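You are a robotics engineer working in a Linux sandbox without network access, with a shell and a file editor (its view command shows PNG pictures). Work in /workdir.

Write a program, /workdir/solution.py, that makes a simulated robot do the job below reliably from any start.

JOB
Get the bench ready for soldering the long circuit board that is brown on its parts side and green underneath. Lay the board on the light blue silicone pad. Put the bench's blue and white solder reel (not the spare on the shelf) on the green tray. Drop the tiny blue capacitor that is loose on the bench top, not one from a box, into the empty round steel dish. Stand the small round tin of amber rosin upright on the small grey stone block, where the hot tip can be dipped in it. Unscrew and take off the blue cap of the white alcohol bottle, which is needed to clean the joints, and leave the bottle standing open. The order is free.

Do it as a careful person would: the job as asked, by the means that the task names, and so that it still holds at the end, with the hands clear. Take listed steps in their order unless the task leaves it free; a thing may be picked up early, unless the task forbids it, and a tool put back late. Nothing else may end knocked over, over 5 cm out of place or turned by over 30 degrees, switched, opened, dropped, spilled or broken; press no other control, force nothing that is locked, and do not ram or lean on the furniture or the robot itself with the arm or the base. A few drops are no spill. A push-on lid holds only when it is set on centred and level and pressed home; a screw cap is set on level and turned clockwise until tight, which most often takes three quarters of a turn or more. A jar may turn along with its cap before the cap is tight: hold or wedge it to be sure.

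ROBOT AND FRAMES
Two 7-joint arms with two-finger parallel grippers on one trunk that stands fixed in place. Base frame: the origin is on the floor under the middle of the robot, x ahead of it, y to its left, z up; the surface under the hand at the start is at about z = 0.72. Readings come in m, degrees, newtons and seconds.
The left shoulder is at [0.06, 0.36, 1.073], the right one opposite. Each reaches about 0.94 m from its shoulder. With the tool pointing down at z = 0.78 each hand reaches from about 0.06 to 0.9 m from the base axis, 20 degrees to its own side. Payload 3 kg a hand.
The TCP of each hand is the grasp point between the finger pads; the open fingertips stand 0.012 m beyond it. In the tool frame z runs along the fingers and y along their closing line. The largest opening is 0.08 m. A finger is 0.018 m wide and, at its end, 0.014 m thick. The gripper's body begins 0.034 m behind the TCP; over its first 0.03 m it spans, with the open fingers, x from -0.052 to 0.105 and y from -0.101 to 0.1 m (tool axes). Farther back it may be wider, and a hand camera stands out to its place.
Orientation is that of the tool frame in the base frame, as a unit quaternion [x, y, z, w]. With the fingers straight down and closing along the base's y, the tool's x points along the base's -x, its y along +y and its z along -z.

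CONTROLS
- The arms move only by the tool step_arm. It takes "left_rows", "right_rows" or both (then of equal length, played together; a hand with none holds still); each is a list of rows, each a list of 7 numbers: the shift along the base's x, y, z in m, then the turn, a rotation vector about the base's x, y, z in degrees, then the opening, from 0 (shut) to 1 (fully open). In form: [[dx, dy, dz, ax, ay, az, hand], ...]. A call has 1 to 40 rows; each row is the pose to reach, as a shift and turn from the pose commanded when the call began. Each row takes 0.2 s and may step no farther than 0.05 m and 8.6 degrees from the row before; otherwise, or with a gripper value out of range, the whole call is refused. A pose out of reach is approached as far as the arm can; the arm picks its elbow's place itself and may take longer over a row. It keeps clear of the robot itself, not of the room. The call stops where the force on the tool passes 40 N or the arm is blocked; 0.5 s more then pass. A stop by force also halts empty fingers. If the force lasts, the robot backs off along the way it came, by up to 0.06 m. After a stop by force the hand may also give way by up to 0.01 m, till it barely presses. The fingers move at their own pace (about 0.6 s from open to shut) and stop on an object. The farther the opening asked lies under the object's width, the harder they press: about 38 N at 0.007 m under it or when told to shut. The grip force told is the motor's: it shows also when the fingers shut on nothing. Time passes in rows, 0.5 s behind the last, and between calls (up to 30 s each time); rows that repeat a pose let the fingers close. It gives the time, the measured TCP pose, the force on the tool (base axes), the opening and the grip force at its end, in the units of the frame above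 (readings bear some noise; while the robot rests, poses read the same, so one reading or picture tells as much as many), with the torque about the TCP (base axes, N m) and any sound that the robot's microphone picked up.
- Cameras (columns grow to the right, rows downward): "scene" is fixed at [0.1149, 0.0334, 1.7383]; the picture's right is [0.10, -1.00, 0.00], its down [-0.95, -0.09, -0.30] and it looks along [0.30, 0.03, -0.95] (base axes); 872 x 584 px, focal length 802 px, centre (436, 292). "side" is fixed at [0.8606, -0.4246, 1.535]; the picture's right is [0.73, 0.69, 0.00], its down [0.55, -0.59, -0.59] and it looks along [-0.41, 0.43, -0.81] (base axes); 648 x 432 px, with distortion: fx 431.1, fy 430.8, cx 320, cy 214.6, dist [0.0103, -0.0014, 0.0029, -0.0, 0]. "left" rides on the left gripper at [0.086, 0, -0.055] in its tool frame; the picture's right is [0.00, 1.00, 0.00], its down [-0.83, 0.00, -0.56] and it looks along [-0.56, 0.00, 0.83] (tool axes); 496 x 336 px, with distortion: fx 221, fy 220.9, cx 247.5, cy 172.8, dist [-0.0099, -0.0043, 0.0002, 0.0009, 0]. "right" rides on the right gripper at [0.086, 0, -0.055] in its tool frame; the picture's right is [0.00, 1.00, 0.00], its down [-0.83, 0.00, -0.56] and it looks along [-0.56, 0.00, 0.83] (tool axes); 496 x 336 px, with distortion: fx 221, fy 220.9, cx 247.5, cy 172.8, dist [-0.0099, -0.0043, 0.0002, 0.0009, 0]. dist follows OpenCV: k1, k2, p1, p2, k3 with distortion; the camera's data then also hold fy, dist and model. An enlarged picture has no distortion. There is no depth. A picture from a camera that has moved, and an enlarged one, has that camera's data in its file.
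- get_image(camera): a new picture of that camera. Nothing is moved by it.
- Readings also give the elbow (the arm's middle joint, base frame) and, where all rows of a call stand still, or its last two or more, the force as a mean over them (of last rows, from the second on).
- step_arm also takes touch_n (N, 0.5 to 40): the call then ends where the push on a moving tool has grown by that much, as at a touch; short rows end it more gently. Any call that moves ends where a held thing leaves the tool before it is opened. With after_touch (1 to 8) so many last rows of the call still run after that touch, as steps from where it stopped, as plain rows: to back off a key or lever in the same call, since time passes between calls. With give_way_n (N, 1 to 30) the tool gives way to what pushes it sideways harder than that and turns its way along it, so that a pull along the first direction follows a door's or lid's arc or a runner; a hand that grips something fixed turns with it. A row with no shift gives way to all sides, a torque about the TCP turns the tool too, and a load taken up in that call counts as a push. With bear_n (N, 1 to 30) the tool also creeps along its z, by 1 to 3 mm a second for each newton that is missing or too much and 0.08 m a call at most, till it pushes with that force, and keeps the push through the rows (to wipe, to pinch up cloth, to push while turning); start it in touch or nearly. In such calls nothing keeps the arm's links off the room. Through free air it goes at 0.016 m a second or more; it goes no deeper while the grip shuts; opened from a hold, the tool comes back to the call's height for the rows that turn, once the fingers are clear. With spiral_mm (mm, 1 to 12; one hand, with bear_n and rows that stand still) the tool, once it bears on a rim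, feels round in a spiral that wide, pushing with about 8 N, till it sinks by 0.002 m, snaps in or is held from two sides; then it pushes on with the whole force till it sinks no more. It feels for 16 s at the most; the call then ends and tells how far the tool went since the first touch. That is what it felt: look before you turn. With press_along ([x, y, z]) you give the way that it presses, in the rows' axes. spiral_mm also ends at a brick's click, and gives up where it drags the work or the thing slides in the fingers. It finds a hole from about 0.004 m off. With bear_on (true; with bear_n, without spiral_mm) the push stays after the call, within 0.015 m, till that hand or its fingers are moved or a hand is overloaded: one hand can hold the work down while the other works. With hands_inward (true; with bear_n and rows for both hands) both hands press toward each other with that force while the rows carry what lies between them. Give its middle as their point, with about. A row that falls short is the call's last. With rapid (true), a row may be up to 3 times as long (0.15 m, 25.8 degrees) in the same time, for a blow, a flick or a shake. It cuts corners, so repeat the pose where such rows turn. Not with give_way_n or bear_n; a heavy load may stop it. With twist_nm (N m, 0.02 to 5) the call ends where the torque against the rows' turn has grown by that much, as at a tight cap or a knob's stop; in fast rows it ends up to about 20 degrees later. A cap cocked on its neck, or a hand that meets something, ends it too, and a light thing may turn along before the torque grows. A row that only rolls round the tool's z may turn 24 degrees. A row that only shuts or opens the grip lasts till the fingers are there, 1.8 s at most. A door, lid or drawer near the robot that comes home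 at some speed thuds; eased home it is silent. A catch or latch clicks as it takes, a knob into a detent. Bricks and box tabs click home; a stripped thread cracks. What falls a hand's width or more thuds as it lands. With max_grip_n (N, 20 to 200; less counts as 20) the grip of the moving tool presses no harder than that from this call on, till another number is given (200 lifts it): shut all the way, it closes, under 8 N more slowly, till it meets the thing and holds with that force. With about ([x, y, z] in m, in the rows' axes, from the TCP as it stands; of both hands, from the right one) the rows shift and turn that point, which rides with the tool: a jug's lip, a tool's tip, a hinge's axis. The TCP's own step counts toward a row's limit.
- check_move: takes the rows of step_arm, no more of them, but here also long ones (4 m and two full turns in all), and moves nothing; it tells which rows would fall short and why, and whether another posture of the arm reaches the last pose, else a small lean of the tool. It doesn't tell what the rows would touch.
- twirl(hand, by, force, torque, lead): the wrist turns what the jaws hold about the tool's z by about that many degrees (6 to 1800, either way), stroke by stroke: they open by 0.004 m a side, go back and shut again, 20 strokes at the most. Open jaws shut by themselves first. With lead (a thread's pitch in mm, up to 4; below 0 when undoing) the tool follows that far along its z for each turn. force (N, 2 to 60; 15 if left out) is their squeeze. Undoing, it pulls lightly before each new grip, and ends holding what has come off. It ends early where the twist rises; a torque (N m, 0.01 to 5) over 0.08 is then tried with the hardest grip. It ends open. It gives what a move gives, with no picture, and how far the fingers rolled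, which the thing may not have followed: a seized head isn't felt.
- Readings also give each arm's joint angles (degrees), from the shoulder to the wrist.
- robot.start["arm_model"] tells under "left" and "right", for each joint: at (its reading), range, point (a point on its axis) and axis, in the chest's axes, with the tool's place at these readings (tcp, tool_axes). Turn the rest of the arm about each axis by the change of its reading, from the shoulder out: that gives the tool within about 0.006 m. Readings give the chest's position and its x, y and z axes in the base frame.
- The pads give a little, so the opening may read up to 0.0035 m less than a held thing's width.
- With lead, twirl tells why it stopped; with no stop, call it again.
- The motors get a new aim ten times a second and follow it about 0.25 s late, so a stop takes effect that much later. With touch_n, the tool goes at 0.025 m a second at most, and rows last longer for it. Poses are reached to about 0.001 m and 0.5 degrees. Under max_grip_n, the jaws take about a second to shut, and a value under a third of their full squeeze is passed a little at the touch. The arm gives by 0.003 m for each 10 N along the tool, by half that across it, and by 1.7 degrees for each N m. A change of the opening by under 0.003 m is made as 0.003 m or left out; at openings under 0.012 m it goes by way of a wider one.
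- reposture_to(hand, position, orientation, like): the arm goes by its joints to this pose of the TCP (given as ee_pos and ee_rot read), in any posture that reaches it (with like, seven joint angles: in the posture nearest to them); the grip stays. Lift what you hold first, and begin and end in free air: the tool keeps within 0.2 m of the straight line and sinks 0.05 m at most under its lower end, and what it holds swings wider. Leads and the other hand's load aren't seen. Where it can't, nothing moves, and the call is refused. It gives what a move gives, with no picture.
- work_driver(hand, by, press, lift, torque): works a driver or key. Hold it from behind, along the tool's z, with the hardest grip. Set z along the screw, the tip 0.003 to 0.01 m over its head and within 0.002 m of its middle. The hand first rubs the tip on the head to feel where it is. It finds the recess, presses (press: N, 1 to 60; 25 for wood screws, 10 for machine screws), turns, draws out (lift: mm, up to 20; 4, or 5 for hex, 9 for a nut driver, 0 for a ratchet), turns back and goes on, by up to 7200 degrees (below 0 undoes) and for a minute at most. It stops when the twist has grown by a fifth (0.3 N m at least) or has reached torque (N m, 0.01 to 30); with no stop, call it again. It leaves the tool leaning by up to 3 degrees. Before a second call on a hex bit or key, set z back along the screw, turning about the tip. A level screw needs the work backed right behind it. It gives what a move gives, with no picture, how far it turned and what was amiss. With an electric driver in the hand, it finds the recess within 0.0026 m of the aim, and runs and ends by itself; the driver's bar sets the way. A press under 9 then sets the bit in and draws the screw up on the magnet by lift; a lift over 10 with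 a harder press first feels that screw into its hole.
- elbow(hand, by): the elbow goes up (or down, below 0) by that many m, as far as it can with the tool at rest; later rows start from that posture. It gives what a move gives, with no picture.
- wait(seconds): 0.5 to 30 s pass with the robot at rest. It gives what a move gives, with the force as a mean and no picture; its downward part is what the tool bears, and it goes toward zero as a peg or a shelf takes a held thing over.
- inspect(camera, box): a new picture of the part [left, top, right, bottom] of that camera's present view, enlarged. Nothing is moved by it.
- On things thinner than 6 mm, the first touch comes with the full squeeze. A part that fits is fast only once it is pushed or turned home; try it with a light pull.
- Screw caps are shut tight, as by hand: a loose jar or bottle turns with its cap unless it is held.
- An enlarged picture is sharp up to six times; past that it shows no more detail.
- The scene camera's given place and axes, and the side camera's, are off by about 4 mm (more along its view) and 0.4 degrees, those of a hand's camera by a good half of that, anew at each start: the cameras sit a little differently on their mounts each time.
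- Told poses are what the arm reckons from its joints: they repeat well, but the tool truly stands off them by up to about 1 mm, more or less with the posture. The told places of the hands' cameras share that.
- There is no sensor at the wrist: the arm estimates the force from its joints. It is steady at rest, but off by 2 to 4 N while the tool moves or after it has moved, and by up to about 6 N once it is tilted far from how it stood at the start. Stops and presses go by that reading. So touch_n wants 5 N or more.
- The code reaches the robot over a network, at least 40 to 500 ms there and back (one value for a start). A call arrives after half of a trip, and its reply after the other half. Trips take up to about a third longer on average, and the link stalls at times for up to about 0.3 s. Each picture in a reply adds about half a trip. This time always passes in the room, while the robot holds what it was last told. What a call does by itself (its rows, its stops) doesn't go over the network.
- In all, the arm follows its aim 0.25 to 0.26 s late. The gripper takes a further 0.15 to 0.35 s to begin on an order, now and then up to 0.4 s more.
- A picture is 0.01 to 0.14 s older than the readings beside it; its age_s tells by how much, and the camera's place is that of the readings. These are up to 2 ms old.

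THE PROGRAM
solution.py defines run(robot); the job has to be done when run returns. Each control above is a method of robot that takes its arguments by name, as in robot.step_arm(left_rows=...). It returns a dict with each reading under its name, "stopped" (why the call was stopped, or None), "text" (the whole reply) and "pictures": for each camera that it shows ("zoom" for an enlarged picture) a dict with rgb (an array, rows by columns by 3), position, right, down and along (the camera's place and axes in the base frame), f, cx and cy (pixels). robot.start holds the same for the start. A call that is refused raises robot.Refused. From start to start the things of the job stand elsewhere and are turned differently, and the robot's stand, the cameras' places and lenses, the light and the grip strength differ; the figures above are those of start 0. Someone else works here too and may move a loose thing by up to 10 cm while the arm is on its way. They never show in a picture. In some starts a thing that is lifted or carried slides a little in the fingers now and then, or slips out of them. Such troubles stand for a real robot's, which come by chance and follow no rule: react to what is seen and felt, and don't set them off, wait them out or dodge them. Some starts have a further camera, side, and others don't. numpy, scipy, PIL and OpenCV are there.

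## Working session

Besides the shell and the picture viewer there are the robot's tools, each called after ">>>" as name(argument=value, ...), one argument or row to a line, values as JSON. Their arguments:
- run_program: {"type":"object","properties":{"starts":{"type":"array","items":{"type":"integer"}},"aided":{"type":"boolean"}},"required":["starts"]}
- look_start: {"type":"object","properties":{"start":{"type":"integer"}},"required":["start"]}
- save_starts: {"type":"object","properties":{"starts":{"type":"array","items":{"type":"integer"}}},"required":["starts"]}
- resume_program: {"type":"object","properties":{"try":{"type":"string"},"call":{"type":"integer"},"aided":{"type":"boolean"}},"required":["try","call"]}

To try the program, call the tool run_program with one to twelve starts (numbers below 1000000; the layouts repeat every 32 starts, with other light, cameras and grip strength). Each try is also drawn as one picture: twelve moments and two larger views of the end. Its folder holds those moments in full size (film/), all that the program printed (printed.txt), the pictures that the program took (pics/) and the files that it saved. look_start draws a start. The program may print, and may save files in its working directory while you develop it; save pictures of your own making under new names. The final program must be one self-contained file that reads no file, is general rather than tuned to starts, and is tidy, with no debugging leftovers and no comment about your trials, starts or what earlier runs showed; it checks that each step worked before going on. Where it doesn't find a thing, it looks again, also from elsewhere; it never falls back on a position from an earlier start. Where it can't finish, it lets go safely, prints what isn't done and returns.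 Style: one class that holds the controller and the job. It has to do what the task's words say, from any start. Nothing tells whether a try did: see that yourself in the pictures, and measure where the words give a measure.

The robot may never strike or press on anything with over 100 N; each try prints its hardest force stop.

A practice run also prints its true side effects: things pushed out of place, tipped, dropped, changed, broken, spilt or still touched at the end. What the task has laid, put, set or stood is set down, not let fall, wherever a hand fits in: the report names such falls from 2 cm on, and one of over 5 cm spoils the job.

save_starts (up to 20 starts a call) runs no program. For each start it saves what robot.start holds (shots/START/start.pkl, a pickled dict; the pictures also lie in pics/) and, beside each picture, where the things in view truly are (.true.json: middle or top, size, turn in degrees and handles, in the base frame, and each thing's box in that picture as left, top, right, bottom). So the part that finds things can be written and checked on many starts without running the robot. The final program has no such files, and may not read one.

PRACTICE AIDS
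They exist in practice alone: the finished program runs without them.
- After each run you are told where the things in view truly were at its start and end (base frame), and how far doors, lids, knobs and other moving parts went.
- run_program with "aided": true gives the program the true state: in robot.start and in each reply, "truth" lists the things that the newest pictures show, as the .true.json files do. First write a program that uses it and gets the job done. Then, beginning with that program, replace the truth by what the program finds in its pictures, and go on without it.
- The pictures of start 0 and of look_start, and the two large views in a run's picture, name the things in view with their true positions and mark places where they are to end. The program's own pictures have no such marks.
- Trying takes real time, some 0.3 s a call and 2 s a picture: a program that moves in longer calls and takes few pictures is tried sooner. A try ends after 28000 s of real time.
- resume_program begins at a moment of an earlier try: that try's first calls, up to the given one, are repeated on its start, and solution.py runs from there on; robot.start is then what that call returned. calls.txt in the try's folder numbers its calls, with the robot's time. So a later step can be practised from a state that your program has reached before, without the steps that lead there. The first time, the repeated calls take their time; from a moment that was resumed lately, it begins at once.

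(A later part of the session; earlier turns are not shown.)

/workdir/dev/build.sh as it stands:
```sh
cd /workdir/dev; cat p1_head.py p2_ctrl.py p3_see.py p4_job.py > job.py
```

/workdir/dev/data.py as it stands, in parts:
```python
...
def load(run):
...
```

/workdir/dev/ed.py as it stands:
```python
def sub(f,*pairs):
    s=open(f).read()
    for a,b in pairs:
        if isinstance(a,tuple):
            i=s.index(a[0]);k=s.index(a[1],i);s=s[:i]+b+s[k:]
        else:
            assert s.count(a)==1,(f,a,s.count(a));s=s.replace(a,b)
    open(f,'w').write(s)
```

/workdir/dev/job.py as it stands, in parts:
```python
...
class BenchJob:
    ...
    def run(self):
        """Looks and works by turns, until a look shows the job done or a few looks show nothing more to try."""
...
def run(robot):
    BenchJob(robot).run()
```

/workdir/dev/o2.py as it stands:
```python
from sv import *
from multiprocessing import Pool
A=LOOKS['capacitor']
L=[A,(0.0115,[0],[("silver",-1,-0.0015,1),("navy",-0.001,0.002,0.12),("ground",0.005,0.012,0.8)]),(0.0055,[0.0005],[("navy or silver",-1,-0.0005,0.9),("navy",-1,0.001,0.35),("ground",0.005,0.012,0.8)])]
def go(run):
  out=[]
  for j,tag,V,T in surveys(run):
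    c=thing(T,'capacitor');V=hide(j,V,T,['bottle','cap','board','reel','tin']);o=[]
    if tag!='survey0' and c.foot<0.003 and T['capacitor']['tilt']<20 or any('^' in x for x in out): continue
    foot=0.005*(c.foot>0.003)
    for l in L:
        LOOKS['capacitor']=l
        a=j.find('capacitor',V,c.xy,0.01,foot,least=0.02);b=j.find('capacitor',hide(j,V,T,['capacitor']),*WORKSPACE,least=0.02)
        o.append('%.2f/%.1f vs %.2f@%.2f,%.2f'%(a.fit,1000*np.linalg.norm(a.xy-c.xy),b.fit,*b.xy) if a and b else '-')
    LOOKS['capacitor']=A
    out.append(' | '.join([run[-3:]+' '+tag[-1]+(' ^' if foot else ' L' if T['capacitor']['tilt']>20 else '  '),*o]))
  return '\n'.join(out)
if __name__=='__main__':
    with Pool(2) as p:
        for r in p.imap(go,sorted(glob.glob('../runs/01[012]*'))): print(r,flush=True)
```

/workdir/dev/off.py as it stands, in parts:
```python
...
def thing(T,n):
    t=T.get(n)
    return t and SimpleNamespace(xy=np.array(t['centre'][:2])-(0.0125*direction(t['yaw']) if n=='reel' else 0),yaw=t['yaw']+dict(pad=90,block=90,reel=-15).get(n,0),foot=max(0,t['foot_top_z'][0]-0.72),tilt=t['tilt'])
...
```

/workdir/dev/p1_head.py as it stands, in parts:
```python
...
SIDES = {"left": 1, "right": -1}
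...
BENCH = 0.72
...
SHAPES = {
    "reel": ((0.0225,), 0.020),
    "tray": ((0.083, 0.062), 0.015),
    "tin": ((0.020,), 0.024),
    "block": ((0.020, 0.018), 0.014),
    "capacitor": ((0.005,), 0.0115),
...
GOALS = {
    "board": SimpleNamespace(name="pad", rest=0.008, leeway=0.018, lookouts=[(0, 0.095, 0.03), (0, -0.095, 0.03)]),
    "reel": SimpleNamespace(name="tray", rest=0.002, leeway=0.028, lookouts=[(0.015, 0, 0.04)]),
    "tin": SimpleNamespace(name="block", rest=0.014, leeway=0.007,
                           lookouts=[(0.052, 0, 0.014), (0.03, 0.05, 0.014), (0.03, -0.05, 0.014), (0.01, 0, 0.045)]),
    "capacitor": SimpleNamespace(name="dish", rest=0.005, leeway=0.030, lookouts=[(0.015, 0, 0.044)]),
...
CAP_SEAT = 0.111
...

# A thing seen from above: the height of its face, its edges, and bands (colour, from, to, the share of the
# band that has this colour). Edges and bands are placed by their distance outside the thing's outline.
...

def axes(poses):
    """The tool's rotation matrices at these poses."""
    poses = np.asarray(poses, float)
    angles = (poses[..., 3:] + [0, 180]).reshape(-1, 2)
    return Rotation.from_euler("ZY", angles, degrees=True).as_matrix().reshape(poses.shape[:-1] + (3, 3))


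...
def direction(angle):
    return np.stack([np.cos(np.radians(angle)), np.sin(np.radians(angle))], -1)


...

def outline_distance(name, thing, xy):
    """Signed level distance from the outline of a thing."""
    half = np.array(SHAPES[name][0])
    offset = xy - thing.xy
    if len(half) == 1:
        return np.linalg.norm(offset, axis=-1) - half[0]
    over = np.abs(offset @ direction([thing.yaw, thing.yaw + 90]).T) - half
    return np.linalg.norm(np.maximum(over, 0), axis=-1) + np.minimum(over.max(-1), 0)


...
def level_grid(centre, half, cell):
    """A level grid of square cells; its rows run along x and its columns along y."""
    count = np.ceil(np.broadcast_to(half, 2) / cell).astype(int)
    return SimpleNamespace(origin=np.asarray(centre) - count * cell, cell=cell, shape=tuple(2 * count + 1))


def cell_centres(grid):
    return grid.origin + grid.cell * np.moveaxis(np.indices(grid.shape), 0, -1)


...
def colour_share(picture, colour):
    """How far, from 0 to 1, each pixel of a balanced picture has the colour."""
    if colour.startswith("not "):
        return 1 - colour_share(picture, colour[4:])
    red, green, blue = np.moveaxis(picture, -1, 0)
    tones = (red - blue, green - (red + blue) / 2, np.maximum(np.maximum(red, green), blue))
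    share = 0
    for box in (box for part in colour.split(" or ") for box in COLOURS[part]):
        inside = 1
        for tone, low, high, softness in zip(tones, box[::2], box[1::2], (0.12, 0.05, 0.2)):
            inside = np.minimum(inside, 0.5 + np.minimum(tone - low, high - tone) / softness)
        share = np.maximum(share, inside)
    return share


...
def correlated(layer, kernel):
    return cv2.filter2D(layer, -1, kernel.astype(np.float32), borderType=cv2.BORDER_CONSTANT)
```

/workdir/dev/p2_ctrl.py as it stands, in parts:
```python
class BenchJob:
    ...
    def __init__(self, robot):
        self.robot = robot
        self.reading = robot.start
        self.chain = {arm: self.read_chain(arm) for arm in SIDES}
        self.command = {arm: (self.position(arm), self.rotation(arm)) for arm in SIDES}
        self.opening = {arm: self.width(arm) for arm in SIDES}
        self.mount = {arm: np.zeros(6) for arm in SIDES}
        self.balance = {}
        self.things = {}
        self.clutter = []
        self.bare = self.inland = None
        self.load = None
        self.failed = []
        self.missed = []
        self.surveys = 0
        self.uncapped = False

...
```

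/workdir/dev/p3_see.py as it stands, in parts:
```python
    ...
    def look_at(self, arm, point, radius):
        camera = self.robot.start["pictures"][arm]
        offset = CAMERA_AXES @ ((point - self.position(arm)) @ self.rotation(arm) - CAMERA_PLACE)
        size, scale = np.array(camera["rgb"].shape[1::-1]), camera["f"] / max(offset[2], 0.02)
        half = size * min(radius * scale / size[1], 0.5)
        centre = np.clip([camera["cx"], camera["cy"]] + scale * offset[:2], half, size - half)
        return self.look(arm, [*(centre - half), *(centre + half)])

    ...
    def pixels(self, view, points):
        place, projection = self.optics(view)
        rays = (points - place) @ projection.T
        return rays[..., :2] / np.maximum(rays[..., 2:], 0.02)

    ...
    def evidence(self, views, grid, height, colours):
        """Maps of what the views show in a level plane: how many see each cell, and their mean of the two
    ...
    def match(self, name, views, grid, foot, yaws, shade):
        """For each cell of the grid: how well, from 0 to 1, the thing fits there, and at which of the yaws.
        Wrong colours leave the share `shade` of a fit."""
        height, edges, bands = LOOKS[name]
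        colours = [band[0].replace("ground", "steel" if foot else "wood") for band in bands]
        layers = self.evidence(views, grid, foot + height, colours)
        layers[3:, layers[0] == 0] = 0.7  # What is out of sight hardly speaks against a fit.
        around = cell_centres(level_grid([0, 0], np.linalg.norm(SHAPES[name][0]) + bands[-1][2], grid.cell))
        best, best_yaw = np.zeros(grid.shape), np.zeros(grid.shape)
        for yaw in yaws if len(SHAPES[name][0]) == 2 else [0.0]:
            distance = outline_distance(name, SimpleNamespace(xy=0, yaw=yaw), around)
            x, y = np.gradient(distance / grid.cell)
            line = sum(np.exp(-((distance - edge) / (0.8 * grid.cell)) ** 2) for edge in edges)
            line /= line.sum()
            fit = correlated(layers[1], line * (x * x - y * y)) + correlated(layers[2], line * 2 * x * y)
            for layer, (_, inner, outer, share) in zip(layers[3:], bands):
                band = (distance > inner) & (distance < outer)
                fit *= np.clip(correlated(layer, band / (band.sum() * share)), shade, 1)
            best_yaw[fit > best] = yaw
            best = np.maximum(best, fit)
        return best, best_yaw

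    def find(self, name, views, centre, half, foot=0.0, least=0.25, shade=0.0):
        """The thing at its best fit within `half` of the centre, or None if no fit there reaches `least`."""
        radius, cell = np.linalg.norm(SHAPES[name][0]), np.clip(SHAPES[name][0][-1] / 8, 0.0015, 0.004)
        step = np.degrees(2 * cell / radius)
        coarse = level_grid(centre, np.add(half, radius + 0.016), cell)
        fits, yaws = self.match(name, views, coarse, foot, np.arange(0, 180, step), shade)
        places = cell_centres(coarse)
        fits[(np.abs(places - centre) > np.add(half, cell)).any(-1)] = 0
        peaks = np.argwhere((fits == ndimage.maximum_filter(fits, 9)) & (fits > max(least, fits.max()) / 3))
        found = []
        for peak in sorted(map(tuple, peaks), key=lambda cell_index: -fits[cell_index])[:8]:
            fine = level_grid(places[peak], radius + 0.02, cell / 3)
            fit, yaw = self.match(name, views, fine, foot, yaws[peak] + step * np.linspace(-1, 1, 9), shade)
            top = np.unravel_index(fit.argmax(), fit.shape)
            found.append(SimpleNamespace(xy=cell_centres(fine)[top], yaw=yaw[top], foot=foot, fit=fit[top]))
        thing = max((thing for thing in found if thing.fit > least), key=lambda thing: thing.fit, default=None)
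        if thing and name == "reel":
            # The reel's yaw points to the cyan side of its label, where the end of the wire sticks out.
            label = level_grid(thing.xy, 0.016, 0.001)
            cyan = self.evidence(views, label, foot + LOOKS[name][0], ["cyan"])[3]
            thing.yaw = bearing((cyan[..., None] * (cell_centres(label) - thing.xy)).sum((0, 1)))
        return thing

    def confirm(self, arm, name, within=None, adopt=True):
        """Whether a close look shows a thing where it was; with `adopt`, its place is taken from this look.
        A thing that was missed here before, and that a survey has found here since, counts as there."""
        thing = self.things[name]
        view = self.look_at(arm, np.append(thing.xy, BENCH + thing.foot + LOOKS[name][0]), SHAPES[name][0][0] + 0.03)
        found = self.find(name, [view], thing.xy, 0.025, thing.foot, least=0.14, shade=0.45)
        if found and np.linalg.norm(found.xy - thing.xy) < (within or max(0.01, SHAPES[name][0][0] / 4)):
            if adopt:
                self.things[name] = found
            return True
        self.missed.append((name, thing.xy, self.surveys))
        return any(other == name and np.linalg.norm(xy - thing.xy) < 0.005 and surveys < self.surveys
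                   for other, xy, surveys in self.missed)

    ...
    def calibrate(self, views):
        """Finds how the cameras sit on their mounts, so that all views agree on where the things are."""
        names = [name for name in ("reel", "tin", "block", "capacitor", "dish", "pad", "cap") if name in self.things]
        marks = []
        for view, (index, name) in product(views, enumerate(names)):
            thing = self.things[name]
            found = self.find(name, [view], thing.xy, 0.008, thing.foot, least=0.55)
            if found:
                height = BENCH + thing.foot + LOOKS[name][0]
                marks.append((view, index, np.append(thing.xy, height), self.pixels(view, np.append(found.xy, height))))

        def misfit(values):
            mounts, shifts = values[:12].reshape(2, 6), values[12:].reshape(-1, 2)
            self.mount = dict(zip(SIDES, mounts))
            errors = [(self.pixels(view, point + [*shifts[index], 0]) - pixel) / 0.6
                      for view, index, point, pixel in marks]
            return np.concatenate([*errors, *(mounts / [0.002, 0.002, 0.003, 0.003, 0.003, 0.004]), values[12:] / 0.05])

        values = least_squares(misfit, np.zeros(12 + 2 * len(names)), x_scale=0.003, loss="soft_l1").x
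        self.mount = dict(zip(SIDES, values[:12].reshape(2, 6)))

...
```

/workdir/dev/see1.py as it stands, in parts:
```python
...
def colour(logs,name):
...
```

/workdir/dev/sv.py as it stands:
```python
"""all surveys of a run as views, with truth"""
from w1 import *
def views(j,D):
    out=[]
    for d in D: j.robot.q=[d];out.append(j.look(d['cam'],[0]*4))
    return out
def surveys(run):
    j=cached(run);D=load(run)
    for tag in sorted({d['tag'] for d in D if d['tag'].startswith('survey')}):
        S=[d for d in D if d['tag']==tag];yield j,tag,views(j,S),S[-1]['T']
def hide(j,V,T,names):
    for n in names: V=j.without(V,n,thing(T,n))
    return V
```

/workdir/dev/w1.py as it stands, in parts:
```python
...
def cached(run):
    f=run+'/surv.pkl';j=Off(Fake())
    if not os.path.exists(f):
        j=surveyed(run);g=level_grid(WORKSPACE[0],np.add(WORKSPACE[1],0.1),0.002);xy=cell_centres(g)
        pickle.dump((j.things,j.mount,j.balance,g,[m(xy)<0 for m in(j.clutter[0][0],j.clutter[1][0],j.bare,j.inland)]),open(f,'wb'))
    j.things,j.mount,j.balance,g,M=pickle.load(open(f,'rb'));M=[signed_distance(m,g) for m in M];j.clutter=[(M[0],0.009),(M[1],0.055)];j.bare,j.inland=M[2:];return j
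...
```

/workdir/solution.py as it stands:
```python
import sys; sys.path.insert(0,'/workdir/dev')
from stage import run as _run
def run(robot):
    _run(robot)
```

```bash
cd /workdir/dev && python3 - <<'E'
from ed import sub
sub('p1_head.py',
(("# A thing seen from above:","def axes("),'''# The looks of each thing from above. A look has the height of the face, its edges, and bands (colour, from,
# to, the share of that colour which rules the thing out, the share which fits it fully). Edges and bands are
# placed by their distance outside the thing's outline. The capacitor's second look is that of it lying.
LOOKS = {
    "reel": [(0.020, [0, -0.0135], [("label", -1, -0.015, 1, 0), ("label", -0.012, -0.002, 0, 1),
                                    ("label", 0.001, 0.008, 1, 0)])],
    "tray": [(0.015, [0], [("green", -1, -0.003, 0, 1), ("green", 0.004, 0.016, 1, 0)])],
    "tin": [(0.0235, [0, -0.0025], [("amber", -1, -0.005, 0, 0.8), ("amber", 0, 0.006, 1, 0.1)])],
    "block": [(0.014, [0], [("grey", -1, -0.002, 0, 1), ("wood", 0.003, 0.012, 0, 0.9)])],
    "capacitor": [(0.0115, [0], [("silver", -1, -0.0015, 0, 1), ("navy", -0.001, 0.002, -0.05, 0.1),
                                 ("navy", 0.007, 0.014, 0.12, 0.03), ("ground", 0.005, 0.014, 0.3, 0.9)]),
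                  (0.0055, [0.0005], [("navy or silver", -1, -0.0005, 0, 0.9), ("navy", -1, 0.001, 0, 0.3),
                                      ("navy", 0.007, 0.014, 0.12, 0.03), ("ground", 0.005, 0.014, 0.3, 0.9)])],
    "dish": [(0.033, [0], [("steel", -1, -0.002, 0, 0.9), ("wood", 0.002, 0.012, 0, 0.9)])],
    "board": [(0.003, [0], [("brown", -1, -0.001, 0, 0.8), ("brown", 0.002, 0.012, 1, 0)])],
    "pad": [(0.008, [0], [("light blue", -0.005, -0.001, 0, 0.3), ("light blue or brown", -1, -0.002, 0, 0.8),
                          ("light blue", 0.003, 0.012, 1, 0)])],
    "bottle": [(0.097, [0], [("white", -0.01, -0.001, 0, 0.9), ("white", 0.002, 0.01, 1, 0.3)])],
    "cap": [(0.014, [0], [("blue", -1, -0.001, 0, 1), ("blue", 0.002, 0.008, 1, 0)])],
}


'''),
('''    if colour.startswith("not "):
        return 1 - colour_share(picture, colour[4:])
''',''),
("def outline_distance(",'''def face_point(name, thing):
    return np.append(thing.xy, BENCH + thing.foot + LOOKS[name][0][0])


def outline_distance('''))
sub('p3_see.py',
(("        height, edges, bands = LOOKS[name]","        return best, best_yaw"),'''        best, best_yaw = np.zeros(grid.shape), np.zeros(grid.shape)
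        for height, edges, bands in LOOKS[name]:
            colours = [band[0].replace("ground", "steel" if foot else "wood") for band in bands]
            seen, edge_x, edge_y, *layers = self.evidence(views, grid, foot + height, colours)
            for layer, (*_, wrong, right) in zip(layers, bands):
                layer[:] = np.where(seen, (layer - wrong) / (right - wrong), 0.7)  # What is out of sight may well fit.
            around = cell_centres(level_grid([0, 0], np.linalg.norm(SHAPES[name][0]) + bands[-1][2], grid.cell))
            for yaw in yaws if len(SHAPES[name][0]) == 2 else [0.0]:
                distance = outline_distance(name, SimpleNamespace(xy=0, yaw=yaw), around)
                x, y = np.gradient(distance / grid.cell)
                line = sum(np.exp(-((distance - edge) / (0.8 * grid.cell)) ** 2) for edge in edges)
                line /= line.sum()
                fit = correlated(edge_x, line * (x * x - y * y)) + correlated(edge_y, line * 2 * x * y)
                for layer, (_, inner, outer, *_) in zip(layers, bands):
                    band = (distance > inner) & (distance < outer)
                    fit *= np.clip(correlated(layer, band / band.sum()), shade, 1)
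                best_yaw[fit > best] = yaw
                best = np.maximum(best, fit)
'''),
('foot + LOOKS[name][0], ["cyan"]','foot + SHAPES[name][1], ["cyan"]'),
("np.append(thing.xy, BENCH + thing.foot + LOOKS[name][0]), SHAPES","face_point(name, thing), SHAPES"),
("""                height = BENCH + thing.foot + LOOKS[name][0]
                marks.append((view, index, np.append(thing.xy, height), self.pixels(view, np.append(found.xy, height))))
""","""                marks.append((view, index, face_point(name, thing), self.pixels(view, face_point(name, found))))
"""))
s=open('o2.py').read()
s=s[:s.index("L=[")]+"L=[A[:1],A[1:]]\n"+s[s.index("def go"):]
open('o2.py','w').write(s)
E
sh build.sh; OMP_NUM_THREADS=1 python3 o2.py | sed 's/@[-0-9.,]*//g' | paste - - 
```

```text
102 0   | 0.54/1.5 vs 0.11 | 0.39/4.5 vs 0.09	102 1 ^ | 0.54/2.2 vs 0.11 | 0.48/0.0 vs 0.11
108 0   | 0.81/1.0 vs 0.08 | 0.49/2.5 vs 0.08	108 1 ^ | 0.56/1.0 vs 0.10 | 0.60/0.5 vs 0.08
113 0   | 0.81/1.6 vs 0.08 | 0.47/0.5 vs 0.14	113 1 ^ | 0.51/0.7 vs 0.08 | 0.45/0.0 vs 0.14
rt5 0   | 0.82/1.8 vs 0.07 | 0.45/3.2 vs 0.08	rt5 2 ^ | 0.69/2.0 vs 0.09 | 0.46/3.5 vs 0.09
106 0   | 0.80/0.7 vs 0.10 | 0.52/0.5 vs 0.17	106 3 ^ | 0.54/0.7 vs 0.12 | 0.60/1.1 vs 0.19
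110 0   | 0.86/1.4 vs 0.08 | 0.43/0.7 vs 0.12	110 1 ^ | 0.54/0.7 vs 0.22 | 0.36/0.7 vs 0.19
112 0   | 0.91/0.5 vs 0.07 | 0.66/0.7 vs 0.11	112 3 ^ | 0.50/1.5 vs 0.06 | 0.56/1.5 vs 0.10
114 0   | 0.71/1.6 vs 0.09 | 0.35/0.7 vs 0.14	114 5 ^ | 0.53/1.1 vs 0.10 | 0.55/1.6 vs 0.13
115 0   | 0.75/0.5 vs 0.08 | 0.58/1.4 vs 0.08	115 2 ^ | 0.52/2.5 vs 0.13 | 0.68/0.7 vs 0.10
116 0   | 0.52/0.5 vs 0.07 | 0.22/1.1 vs 0.10	116 1 ^ | 0.51/0.5 vs 0.09 | 0.40/1.1 vs 0.08
117 0   | 0.72/0.5 vs 0.08 | 0.66/1.1 vs 0.18	117 1 ^ | 0.59/0.5 vs 0.11 | 0.71/1.0 vs 0.13
118 0   | 0.54/3.0 vs 0.08 | 0.37/1.8 vs 0.16	118 1 ^ | 0.56/2.1 vs 0.12 | 0.75/0.7 vs 0.09
119 0   | 0.84/0.5 vs 0.08 | 0.51/1.0 vs 0.16	119 2 ^ | 0.61/1.1 vs 0.15 | 0.59/0.5 vs 0.16
120 0   | 0.25/1.0 vs 0.07 | 0.26/1.6 vs 0.12	120 2 ^ | 0.60/1.8 vs 0.07 | 0.72/0.7 vs 0.13
102 0   | 0.56/1.6 vs 0.10 | 0.38/4.0 vs 0.09	102 1 L | 0.33/1.0 vs 0.15 | 0.39/2.0 vs 0.12
110 0   | 0.84/1.6 vs 0.10 | 0.43/1.1 vs 0.13	110 1 L | 0.13/1.1 vs 0.17 | 0.75/1.4 vs 0.18
117 0   | 0.73/0.5 vs 0.08 | 0.65/1.1 vs 0.21	117 1 L | 0.15/2.1 vs 0.10 | 0.60/1.4 vs 0.11
118 0   | 0.50/2.5 vs 0.08 | 0.35/1.4 vs 0.16	118 1 L | 0.37/1.8 vs 0.19 | 0.49/1.6 vs 0.14
```

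```bash
cd /workdir/dev && sed -i 's/("ground", 0.005, 0.014, 0.3, 0.9)/("ground", 0.005, 0.014, 0.1, 0.75)/' p1_head.py && sh build.sh && cat > o3.py <<'E'
from sv import *
from multiprocessing import Pool
import collections
def go(run):
    j=cached(run);out=[]
    for d in load(run):
        if d['tag'].startswith('sight'):
            n=d['tag'][6:];t=thing(d['T'],n);V=views(j,[d])
            if not t: continue
            foot=min([0,CAP_SEAT if n=='cap' else GOALS[n].rest if n in GOALS else 0],key=lambda f:abs(f-t.foot))
            px=j.pixels(V[0],face_point(n,SimpleNamespace(xy=t.xy,foot=foot)))
            f=j.find(n,V,t.xy,0.025,foot,least=0.02,shade=0.45)
            neg=[j.find(n,V,t.xy+(SHAPES[n][0][-1]+0.02)*direction(a),0.007,foot,least=0.02,shade=0.45) for a in(0,120,240)]
            out.append((n,f.fit if f else 0,1000*np.linalg.norm(f.xy-t.xy) if f else 99,max([0]+[g.fit for g in neg if g]),run[-3:]+':%d'%d['n']))
    return out
if __name__=='__main__':
    with Pool(2) as p: R=sum(p.map(go,sys.argv[1:]),[])
    for n in SHAPES:
        r=[x for x in R if x[0]==n]
        if r: print(n,len(r),'low',*['%.2f(%s)'%(x[1],x[4]) for x in sorted(r,key=lambda x:x[1])[:4]],'err',*['%.1f(%s)'%(x[2],x[4]) for x in sorted(r,key=lambda x:-x[2])[:3]],'neg',np.percentile([x[3] for x in r],[50,90,100]).round(2))
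E
OMP_NUM_THREADS=1 python3 o3.py ../runs/01[012]*; ./use aided
```

```text
reel 48 low 0.42(110:51) 0.42(113:33) 0.42(118:73) 0.43(119:83) err 4.7(102:71) 3.0(116:30) 3.0(117:72) neg [0.14 0.35 0.45]
tray 14 low 0.29(116:37) 0.29(119:88) 0.30(117:75) 0.32(114:55) err 5.3(118:77) 5.3(119:88) 3.0(112:38) neg [0.11 0.15 0.15]
tin 61 low 0.20(117:32) 0.28(110:32) 0.29(118:32) 0.33(119:32) err 5.1(110:32) 3.0(113:90) 2.6(115:94) neg [0.23 0.36 0.44]
block 13 low 0.44(116:96) 0.47(rt5:117) 0.48(120:214) 0.67(102:57) err 3.2(119:70) 1.7(102:57) 1.7(115:88) neg [0.27 0.41 0.48]
capacitor 56 low 0.29(113:83) 0.35(114:225) 0.43(114:68) 0.45(114:214) err 7.1(120:109) 6.7(116:51) 6.7(119:122) neg [0.53 0.75 0.86]
dish 16 low 0.14(106:109) 0.17(114:219) 0.24(120:114) 0.24(113:77) err 4.2(106:109) 3.0(102:94) 1.9(115:128) neg [0.08 0.14 0.16]
board 60 low 0.33(116:70) 0.34(113:52) 0.39(rt5:131) 0.40(116:68) err 11.5(rt5:131) 10.7(112:108) 8.4(108:69) neg [0.53 0.72 0.78]
pad 14 low 0.49(116:76) 0.73(rt5:136) 0.79(112:165) 0.79(108:74) err 2.9(112:165) 2.6(113:57) 2.6(116:76) neg [0.44 0.55 0.59]
cap 43 low 0.68(106:184) 0.75(110:107) 0.76(115:138) 0.78(112:177) err 2.8(116:107) 2.8(113:125) 2.0(106:184) neg [0.22 0.41 0.58]
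```

>>> resume_program(
  try="012_start118",
  call=92,
  aided=true,
)

```text
start 118: the program crashed; ended at 203 s after 0 calls; force stops 0; side effects: rosin tin tipped; picture: runs/013_start118/film.png
truly, at the start (base frame, m): green control board middle [0.399, 0.111, 0.728], turned -137.0 degrees; blue silicone heat pad middle [0.406, -0.22, 0.724], turned -80.0 degrees; solder reel middle [0.476, -0.121, 0.73], turned -87.0 degrees; green tray top [0.449, -0.339, 0.722], turned 1.0 degrees; new blue capacitor middle [0.444, 0.005, 0.726], turned 144.0 degrees; steel dish middle [0.504, 0.305, 0.736], turned -15.0 degrees; rosin tin middle [0.687, -0.165, 0.732], turned -18.0 degrees; grey abrasive block middle [0.771, -0.269, 0.727], turned 0.0 degrees; alcohol bottle middle [0.523, -0.014, 0.781], turned -154.0 degrees; alcohol bottle cap middle [0.523, -0.014, 0.838], turned -154.0 degrees; gun trigger middle [0.71, 0.143, 0.746], slid to -0.0 (shut 0.0, open 0.005); red test probe middle [0.664, 0.241, 0.725], turned -98.0 degrees; black test probe middle [0.645, 0.261, 0.725], turned -105.0 degrees; soldering gun middle [0.721, 0.131, 0.746], turned 80.0 degrees; green tray middle [0.449, -0.339, 0.727], turned 1.0 degrees; soldering gun cord middle [0.679, -0.372, 0.725]
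truly, at the end (base frame, m): green control board middle [0.46, -0.209, 0.735], turned -169.0 degrees; blue silicone heat pad middle [0.404, -0.214, 0.724], turned -75.0 degrees; solder reel middle [0.446, -0.286, 0.745], turned -110.0 degrees; green tray top [0.449, -0.351, 0.722], turned 0.0 degrees; new blue capacitor middle [0.445, 0.005, 0.725], turned 105.0 degrees; steel dish middle [0.504, 0.305, 0.736], turned -15.0 degrees; rosin tin middle [0.688, -0.163, 0.74], turned -90.0 degrees; grey abrasive block middle [0.771, -0.269, 0.727], turned 0.0 degrees; alcohol bottle middle [0.523, -0.014, 0.781], turned -154.0 degrees; alcohol bottle cap middle [0.523, -0.014, 0.838], turned -154.0 degrees; bulged capacitor middle [0.424, -0.21, 0.738], turned -169.0 degrees; green tray middle [0.449, -0.351, 0.727], turned 0.0 degrees; soldering gun cord middle [0.679, -0.372, 0.725]
truly, parts that move: gun trigger slides from 0 (shut) to 5 (open) mm: -0 at the start, -0 to -0 on the way, -0 at the end; right crocodile clip turns from 0 (shut) to 24 (open) degrees: -0 at the start, -0 to -0 on the way, -0 at the end; right clip arm turns from 0 (shut) to 60 (open) degrees: -0 at the start, -0 to -0 on the way, -0 at the end; tweezers leg turns from 0 (shut) to 3 (open) degrees: -0 at the start, -0 to -0 on the way, -0 at the end
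Traceback (most recent call last):
  File "solution.py", line 4, in run
    _run(robot)
    ~~~~^^^^^^^
  File "/workdir/dev/aided.py", line 43, in run
    t=time.time();j=Logged(Spy(robot));j.run();print('real %.0f s, clock %.0f'%(time.time()-t,j.reading['clock']))
                                       ~~~~~^^
  File "/workdir/dev/job.py", line 1151, in run
    self.survey()
    ~~~~~~~~~~~^^
  File "/workdir/dev/aided.py", line 15, in survey
    s.robot.tag='survey%d'%s.surveys;super().survey()
                                     ~~~~~~~~~~~~~~^^
  File "/workdir/dev/job.py", line 775, in survey
    rows, columns = self.robot.start["pictures"][arm]["rgb"].shape[:2]
                    ~~~~~~~~~~~~~~~~~~~~~~~~~~~~^^^^^
KeyError: 'left'
```

```bash
cd /workdir/dev && python3 - <<'E'
from ed import sub
sub('p1_head.py',('("navy", -1, 0.001, 0, 0.3)','("navy", -1, -0.0015, 0.05, 0.45)'))
sub('p3_see.py',("least=0.14, shade=0.45","least=0.12, shade=0.33"),
('camera = self.robot.start["pictures"][arm]','camera = self.camera[arm]'),
('self.robot.start["pictures"][arm]["rgb"]','self.camera[arm]["rgb"]'))
sub('p2_ctrl.py',("        self.mount = {","        self.camera = {arm: robot.get_image(camera=arm)[\"pictures\"][arm] for arm in SIDES}\n        self.mount = {"))
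sub('o3.py',("least=0.02,shade=0.45)\n","least=0.02,shade=0.33)\n"),("for a in(0,120,240)","for a in()"),("if d['tag'].startswith('sight'):","if d['tag'].startswith(('sight','tumbled c')):"),("n=d['tag'][6:]","n=d['tag'].split()[1]"))
E
sh build.sh; OMP_NUM_THREADS=1 python3 o3.py ../runs/01[012]*
```

```text
multiprocessing.pool.RemoteTraceback: 
"""
Traceback (most recent call last):
  File "/workdir/dev/o3.py", line 5, in go
    j=cached(run);out=[]
  File "/workdir/dev/w1.py", line 5, in cached
    f=run+'/surv.pkl';j=Off(Fake())
                        ~~~^^^^^^^^
  File "/workdir/dev/job.py", line 308, in __init__
    self.camera = {arm: robot.get_image(camera=arm)["pictures"][arm] for arm in SIDES}
                        ^^^^^^^^^^^^^^^
AttributeError: 'Fake' object has no attribute 'get_image'
"""

The above exception was the direct cause of the following exception:

Traceback (most recent call last):
  File "/workdir/dev/o3.py", line 17, in <module>
    with Pool(2) as p: R=sum(p.map(go,sys.argv[1:]),[])
                             ~~~~~^^^^^^^^^^^^^^^^^
AttributeError: 'Fake' object has no attribute 'get_image'
```

>>> resume_program(
  try="012_start118",
  call=92,
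  aided=true,
)

```text
start 118: the program ran to its end; ended at 640 s after 213 calls; force stops 0; side effects: rosin tin tipped; picture: runs/014_start118/film.png
truly, at the start (base frame, m): green control board middle [0.399, 0.111, 0.728], turned -137.0 degrees; blue silicone heat pad middle [0.406, -0.22, 0.724], turned -80.0 degrees; solder reel middle [0.476, -0.121, 0.73], turned -87.0 degrees; green tray top [0.449, -0.339, 0.722], turned 1.0 degrees; new blue capacitor middle [0.444, 0.005, 0.726], turned 144.0 degrees; steel dish middle [0.504, 0.305, 0.736], turned -15.0 degrees; rosin tin middle [0.687, -0.165, 0.732], turned -18.0 degrees; grey abrasive block middle [0.771, -0.269, 0.727], turned 0.0 degrees; alcohol bottle middle [0.523, -0.014, 0.781], turned -154.0 degrees; alcohol bottle cap middle [0.523, -0.014, 0.838], turned -154.0 degrees; gun trigger middle [0.71, 0.143, 0.746], slid to -0.0 (shut 0.0, open 0.005); red test probe middle [0.664, 0.241, 0.725], turned -98.0 degrees; black test probe middle [0.645, 0.261, 0.725], turned -105.0 degrees; soldering gun middle [0.721, 0.131, 0.746], turned 80.0 degrees; green tray middle [0.449, -0.339, 0.727], turned 1.0 degrees; soldering gun cord middle [0.679, -0.372, 0.725]
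truly, at the end (base frame, m): green control board middle [0.405, -0.212, 0.736], turned 13.0 degrees; blue silicone heat pad middle [0.404, -0.215, 0.724], turned -75.0 degrees; solder reel middle [0.446, -0.371, 0.732], turned -104.0 degrees; green tray top [0.449, -0.351, 0.722], turned 0.0 degrees; new blue capacitor middle [0.502, 0.309, 0.729], turned -165.0 degrees; steel dish middle [0.504, 0.305, 0.736], turned -15.0 degrees; rosin tin middle [0.688, -0.163, 0.74], turned -90.0 degrees; grey abrasive block middle [0.771, -0.269, 0.727], turned 0.0 degrees; alcohol bottle middle [0.523, -0.014, 0.781], turned -153.0 degrees
truly, parts that move: gun trigger slides from 0 (shut) to 5 (open) mm: -0 at the start, -0 to -0 on the way, -0 at the end; right crocodile clip turns from 0 (shut) to 24 (open) degrees: -0 at the start, -0 to -0 on the way, -0 at the end; right clip arm turns from 0 (shut) to 60 (open) degrees: -0 at the start, -0 to -0 on the way, -0 at the end; left crocodile clip turns from 0 (shut) to 24 (open) degrees: -0 at the start, -0 to -0 on the way, -0 at the end
27 survey MISSING tin
27 PLAN boar l t0 a0.02 11>-165 m-1.8
49 PLAN reel r t25 a0.00 -272>-285 m-3.3
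69 PLAN capa l t15 a0.00 -150>-75 m-3.7
89 PLAN cap l t0 a0.00 105>0 m-0.6
162 survey pad 0.39 MISSING tin
187 survey bottle 0.45 pad 0.43 MISSING tin
212 survey pad 0.43 MISSING tin
Not done: the tin is not seen at the block
real 430 s, clock 640
```

```bash
cd /workdir && ls && ls dev && ls runs && cat solution.py && cat dev/build.sh && wc -l dev/p*.py
```

```text
dev
pics
runs
shots
solution.py
start0
view
__pycache__
aided.py
base.py
bik.py
build.sh
c1.py
cl1.py
cov.py
cs.py
data.py
e2.py
e3.py
e4.py
e5.py
ed.py
fl
hand.pkl
handview.py
ik1.py
ik2.py
job.py
lg
o1.py
o2.py
o3.py
off.py
old
ortho.py
ov.py
p1_head.py
p2_ctrl.py
p3_see.py
p4_job.py
prep.py
see0.py
see1.py
sheet.py
spy.py
stage.py
sv.py
t1.py
tr.py
use
v1
v1.py
v2.py
w1.py
003_start8
004_start8
005_start8
006_start8
007_start11
008_start0
008_start1
008_start2
008_start3
008_start4
008_start5
009_start102
009_start103
009_start105
009_start106
009_start108
009_start109
009_start110
009_start111
009_start112
009_start113
010_start102
010_start108
010_start113
010_start5
011_start106
011_start110
011_start112
011_start114
011_start115
011_start116
011_start117
011_start118
011_start119
011_start120
012_start102
012_start110
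012_start117
012_start118
013_start118
014_start118
import sys; sys.path.insert(0,'/workdir/dev')
from aided import run as _run
def run(robot):
    _run(robot)
cd /workdir/dev; cat p1_head.py p2_ctrl.py p3_see.py p4_job.py > job.py
  298 dev/p1_head.py
  286 dev/p2_ctrl.py
  216 dev/p3_see.py
  365 dev/p4_job.py
   38 dev/prep.py
 1203 total
```

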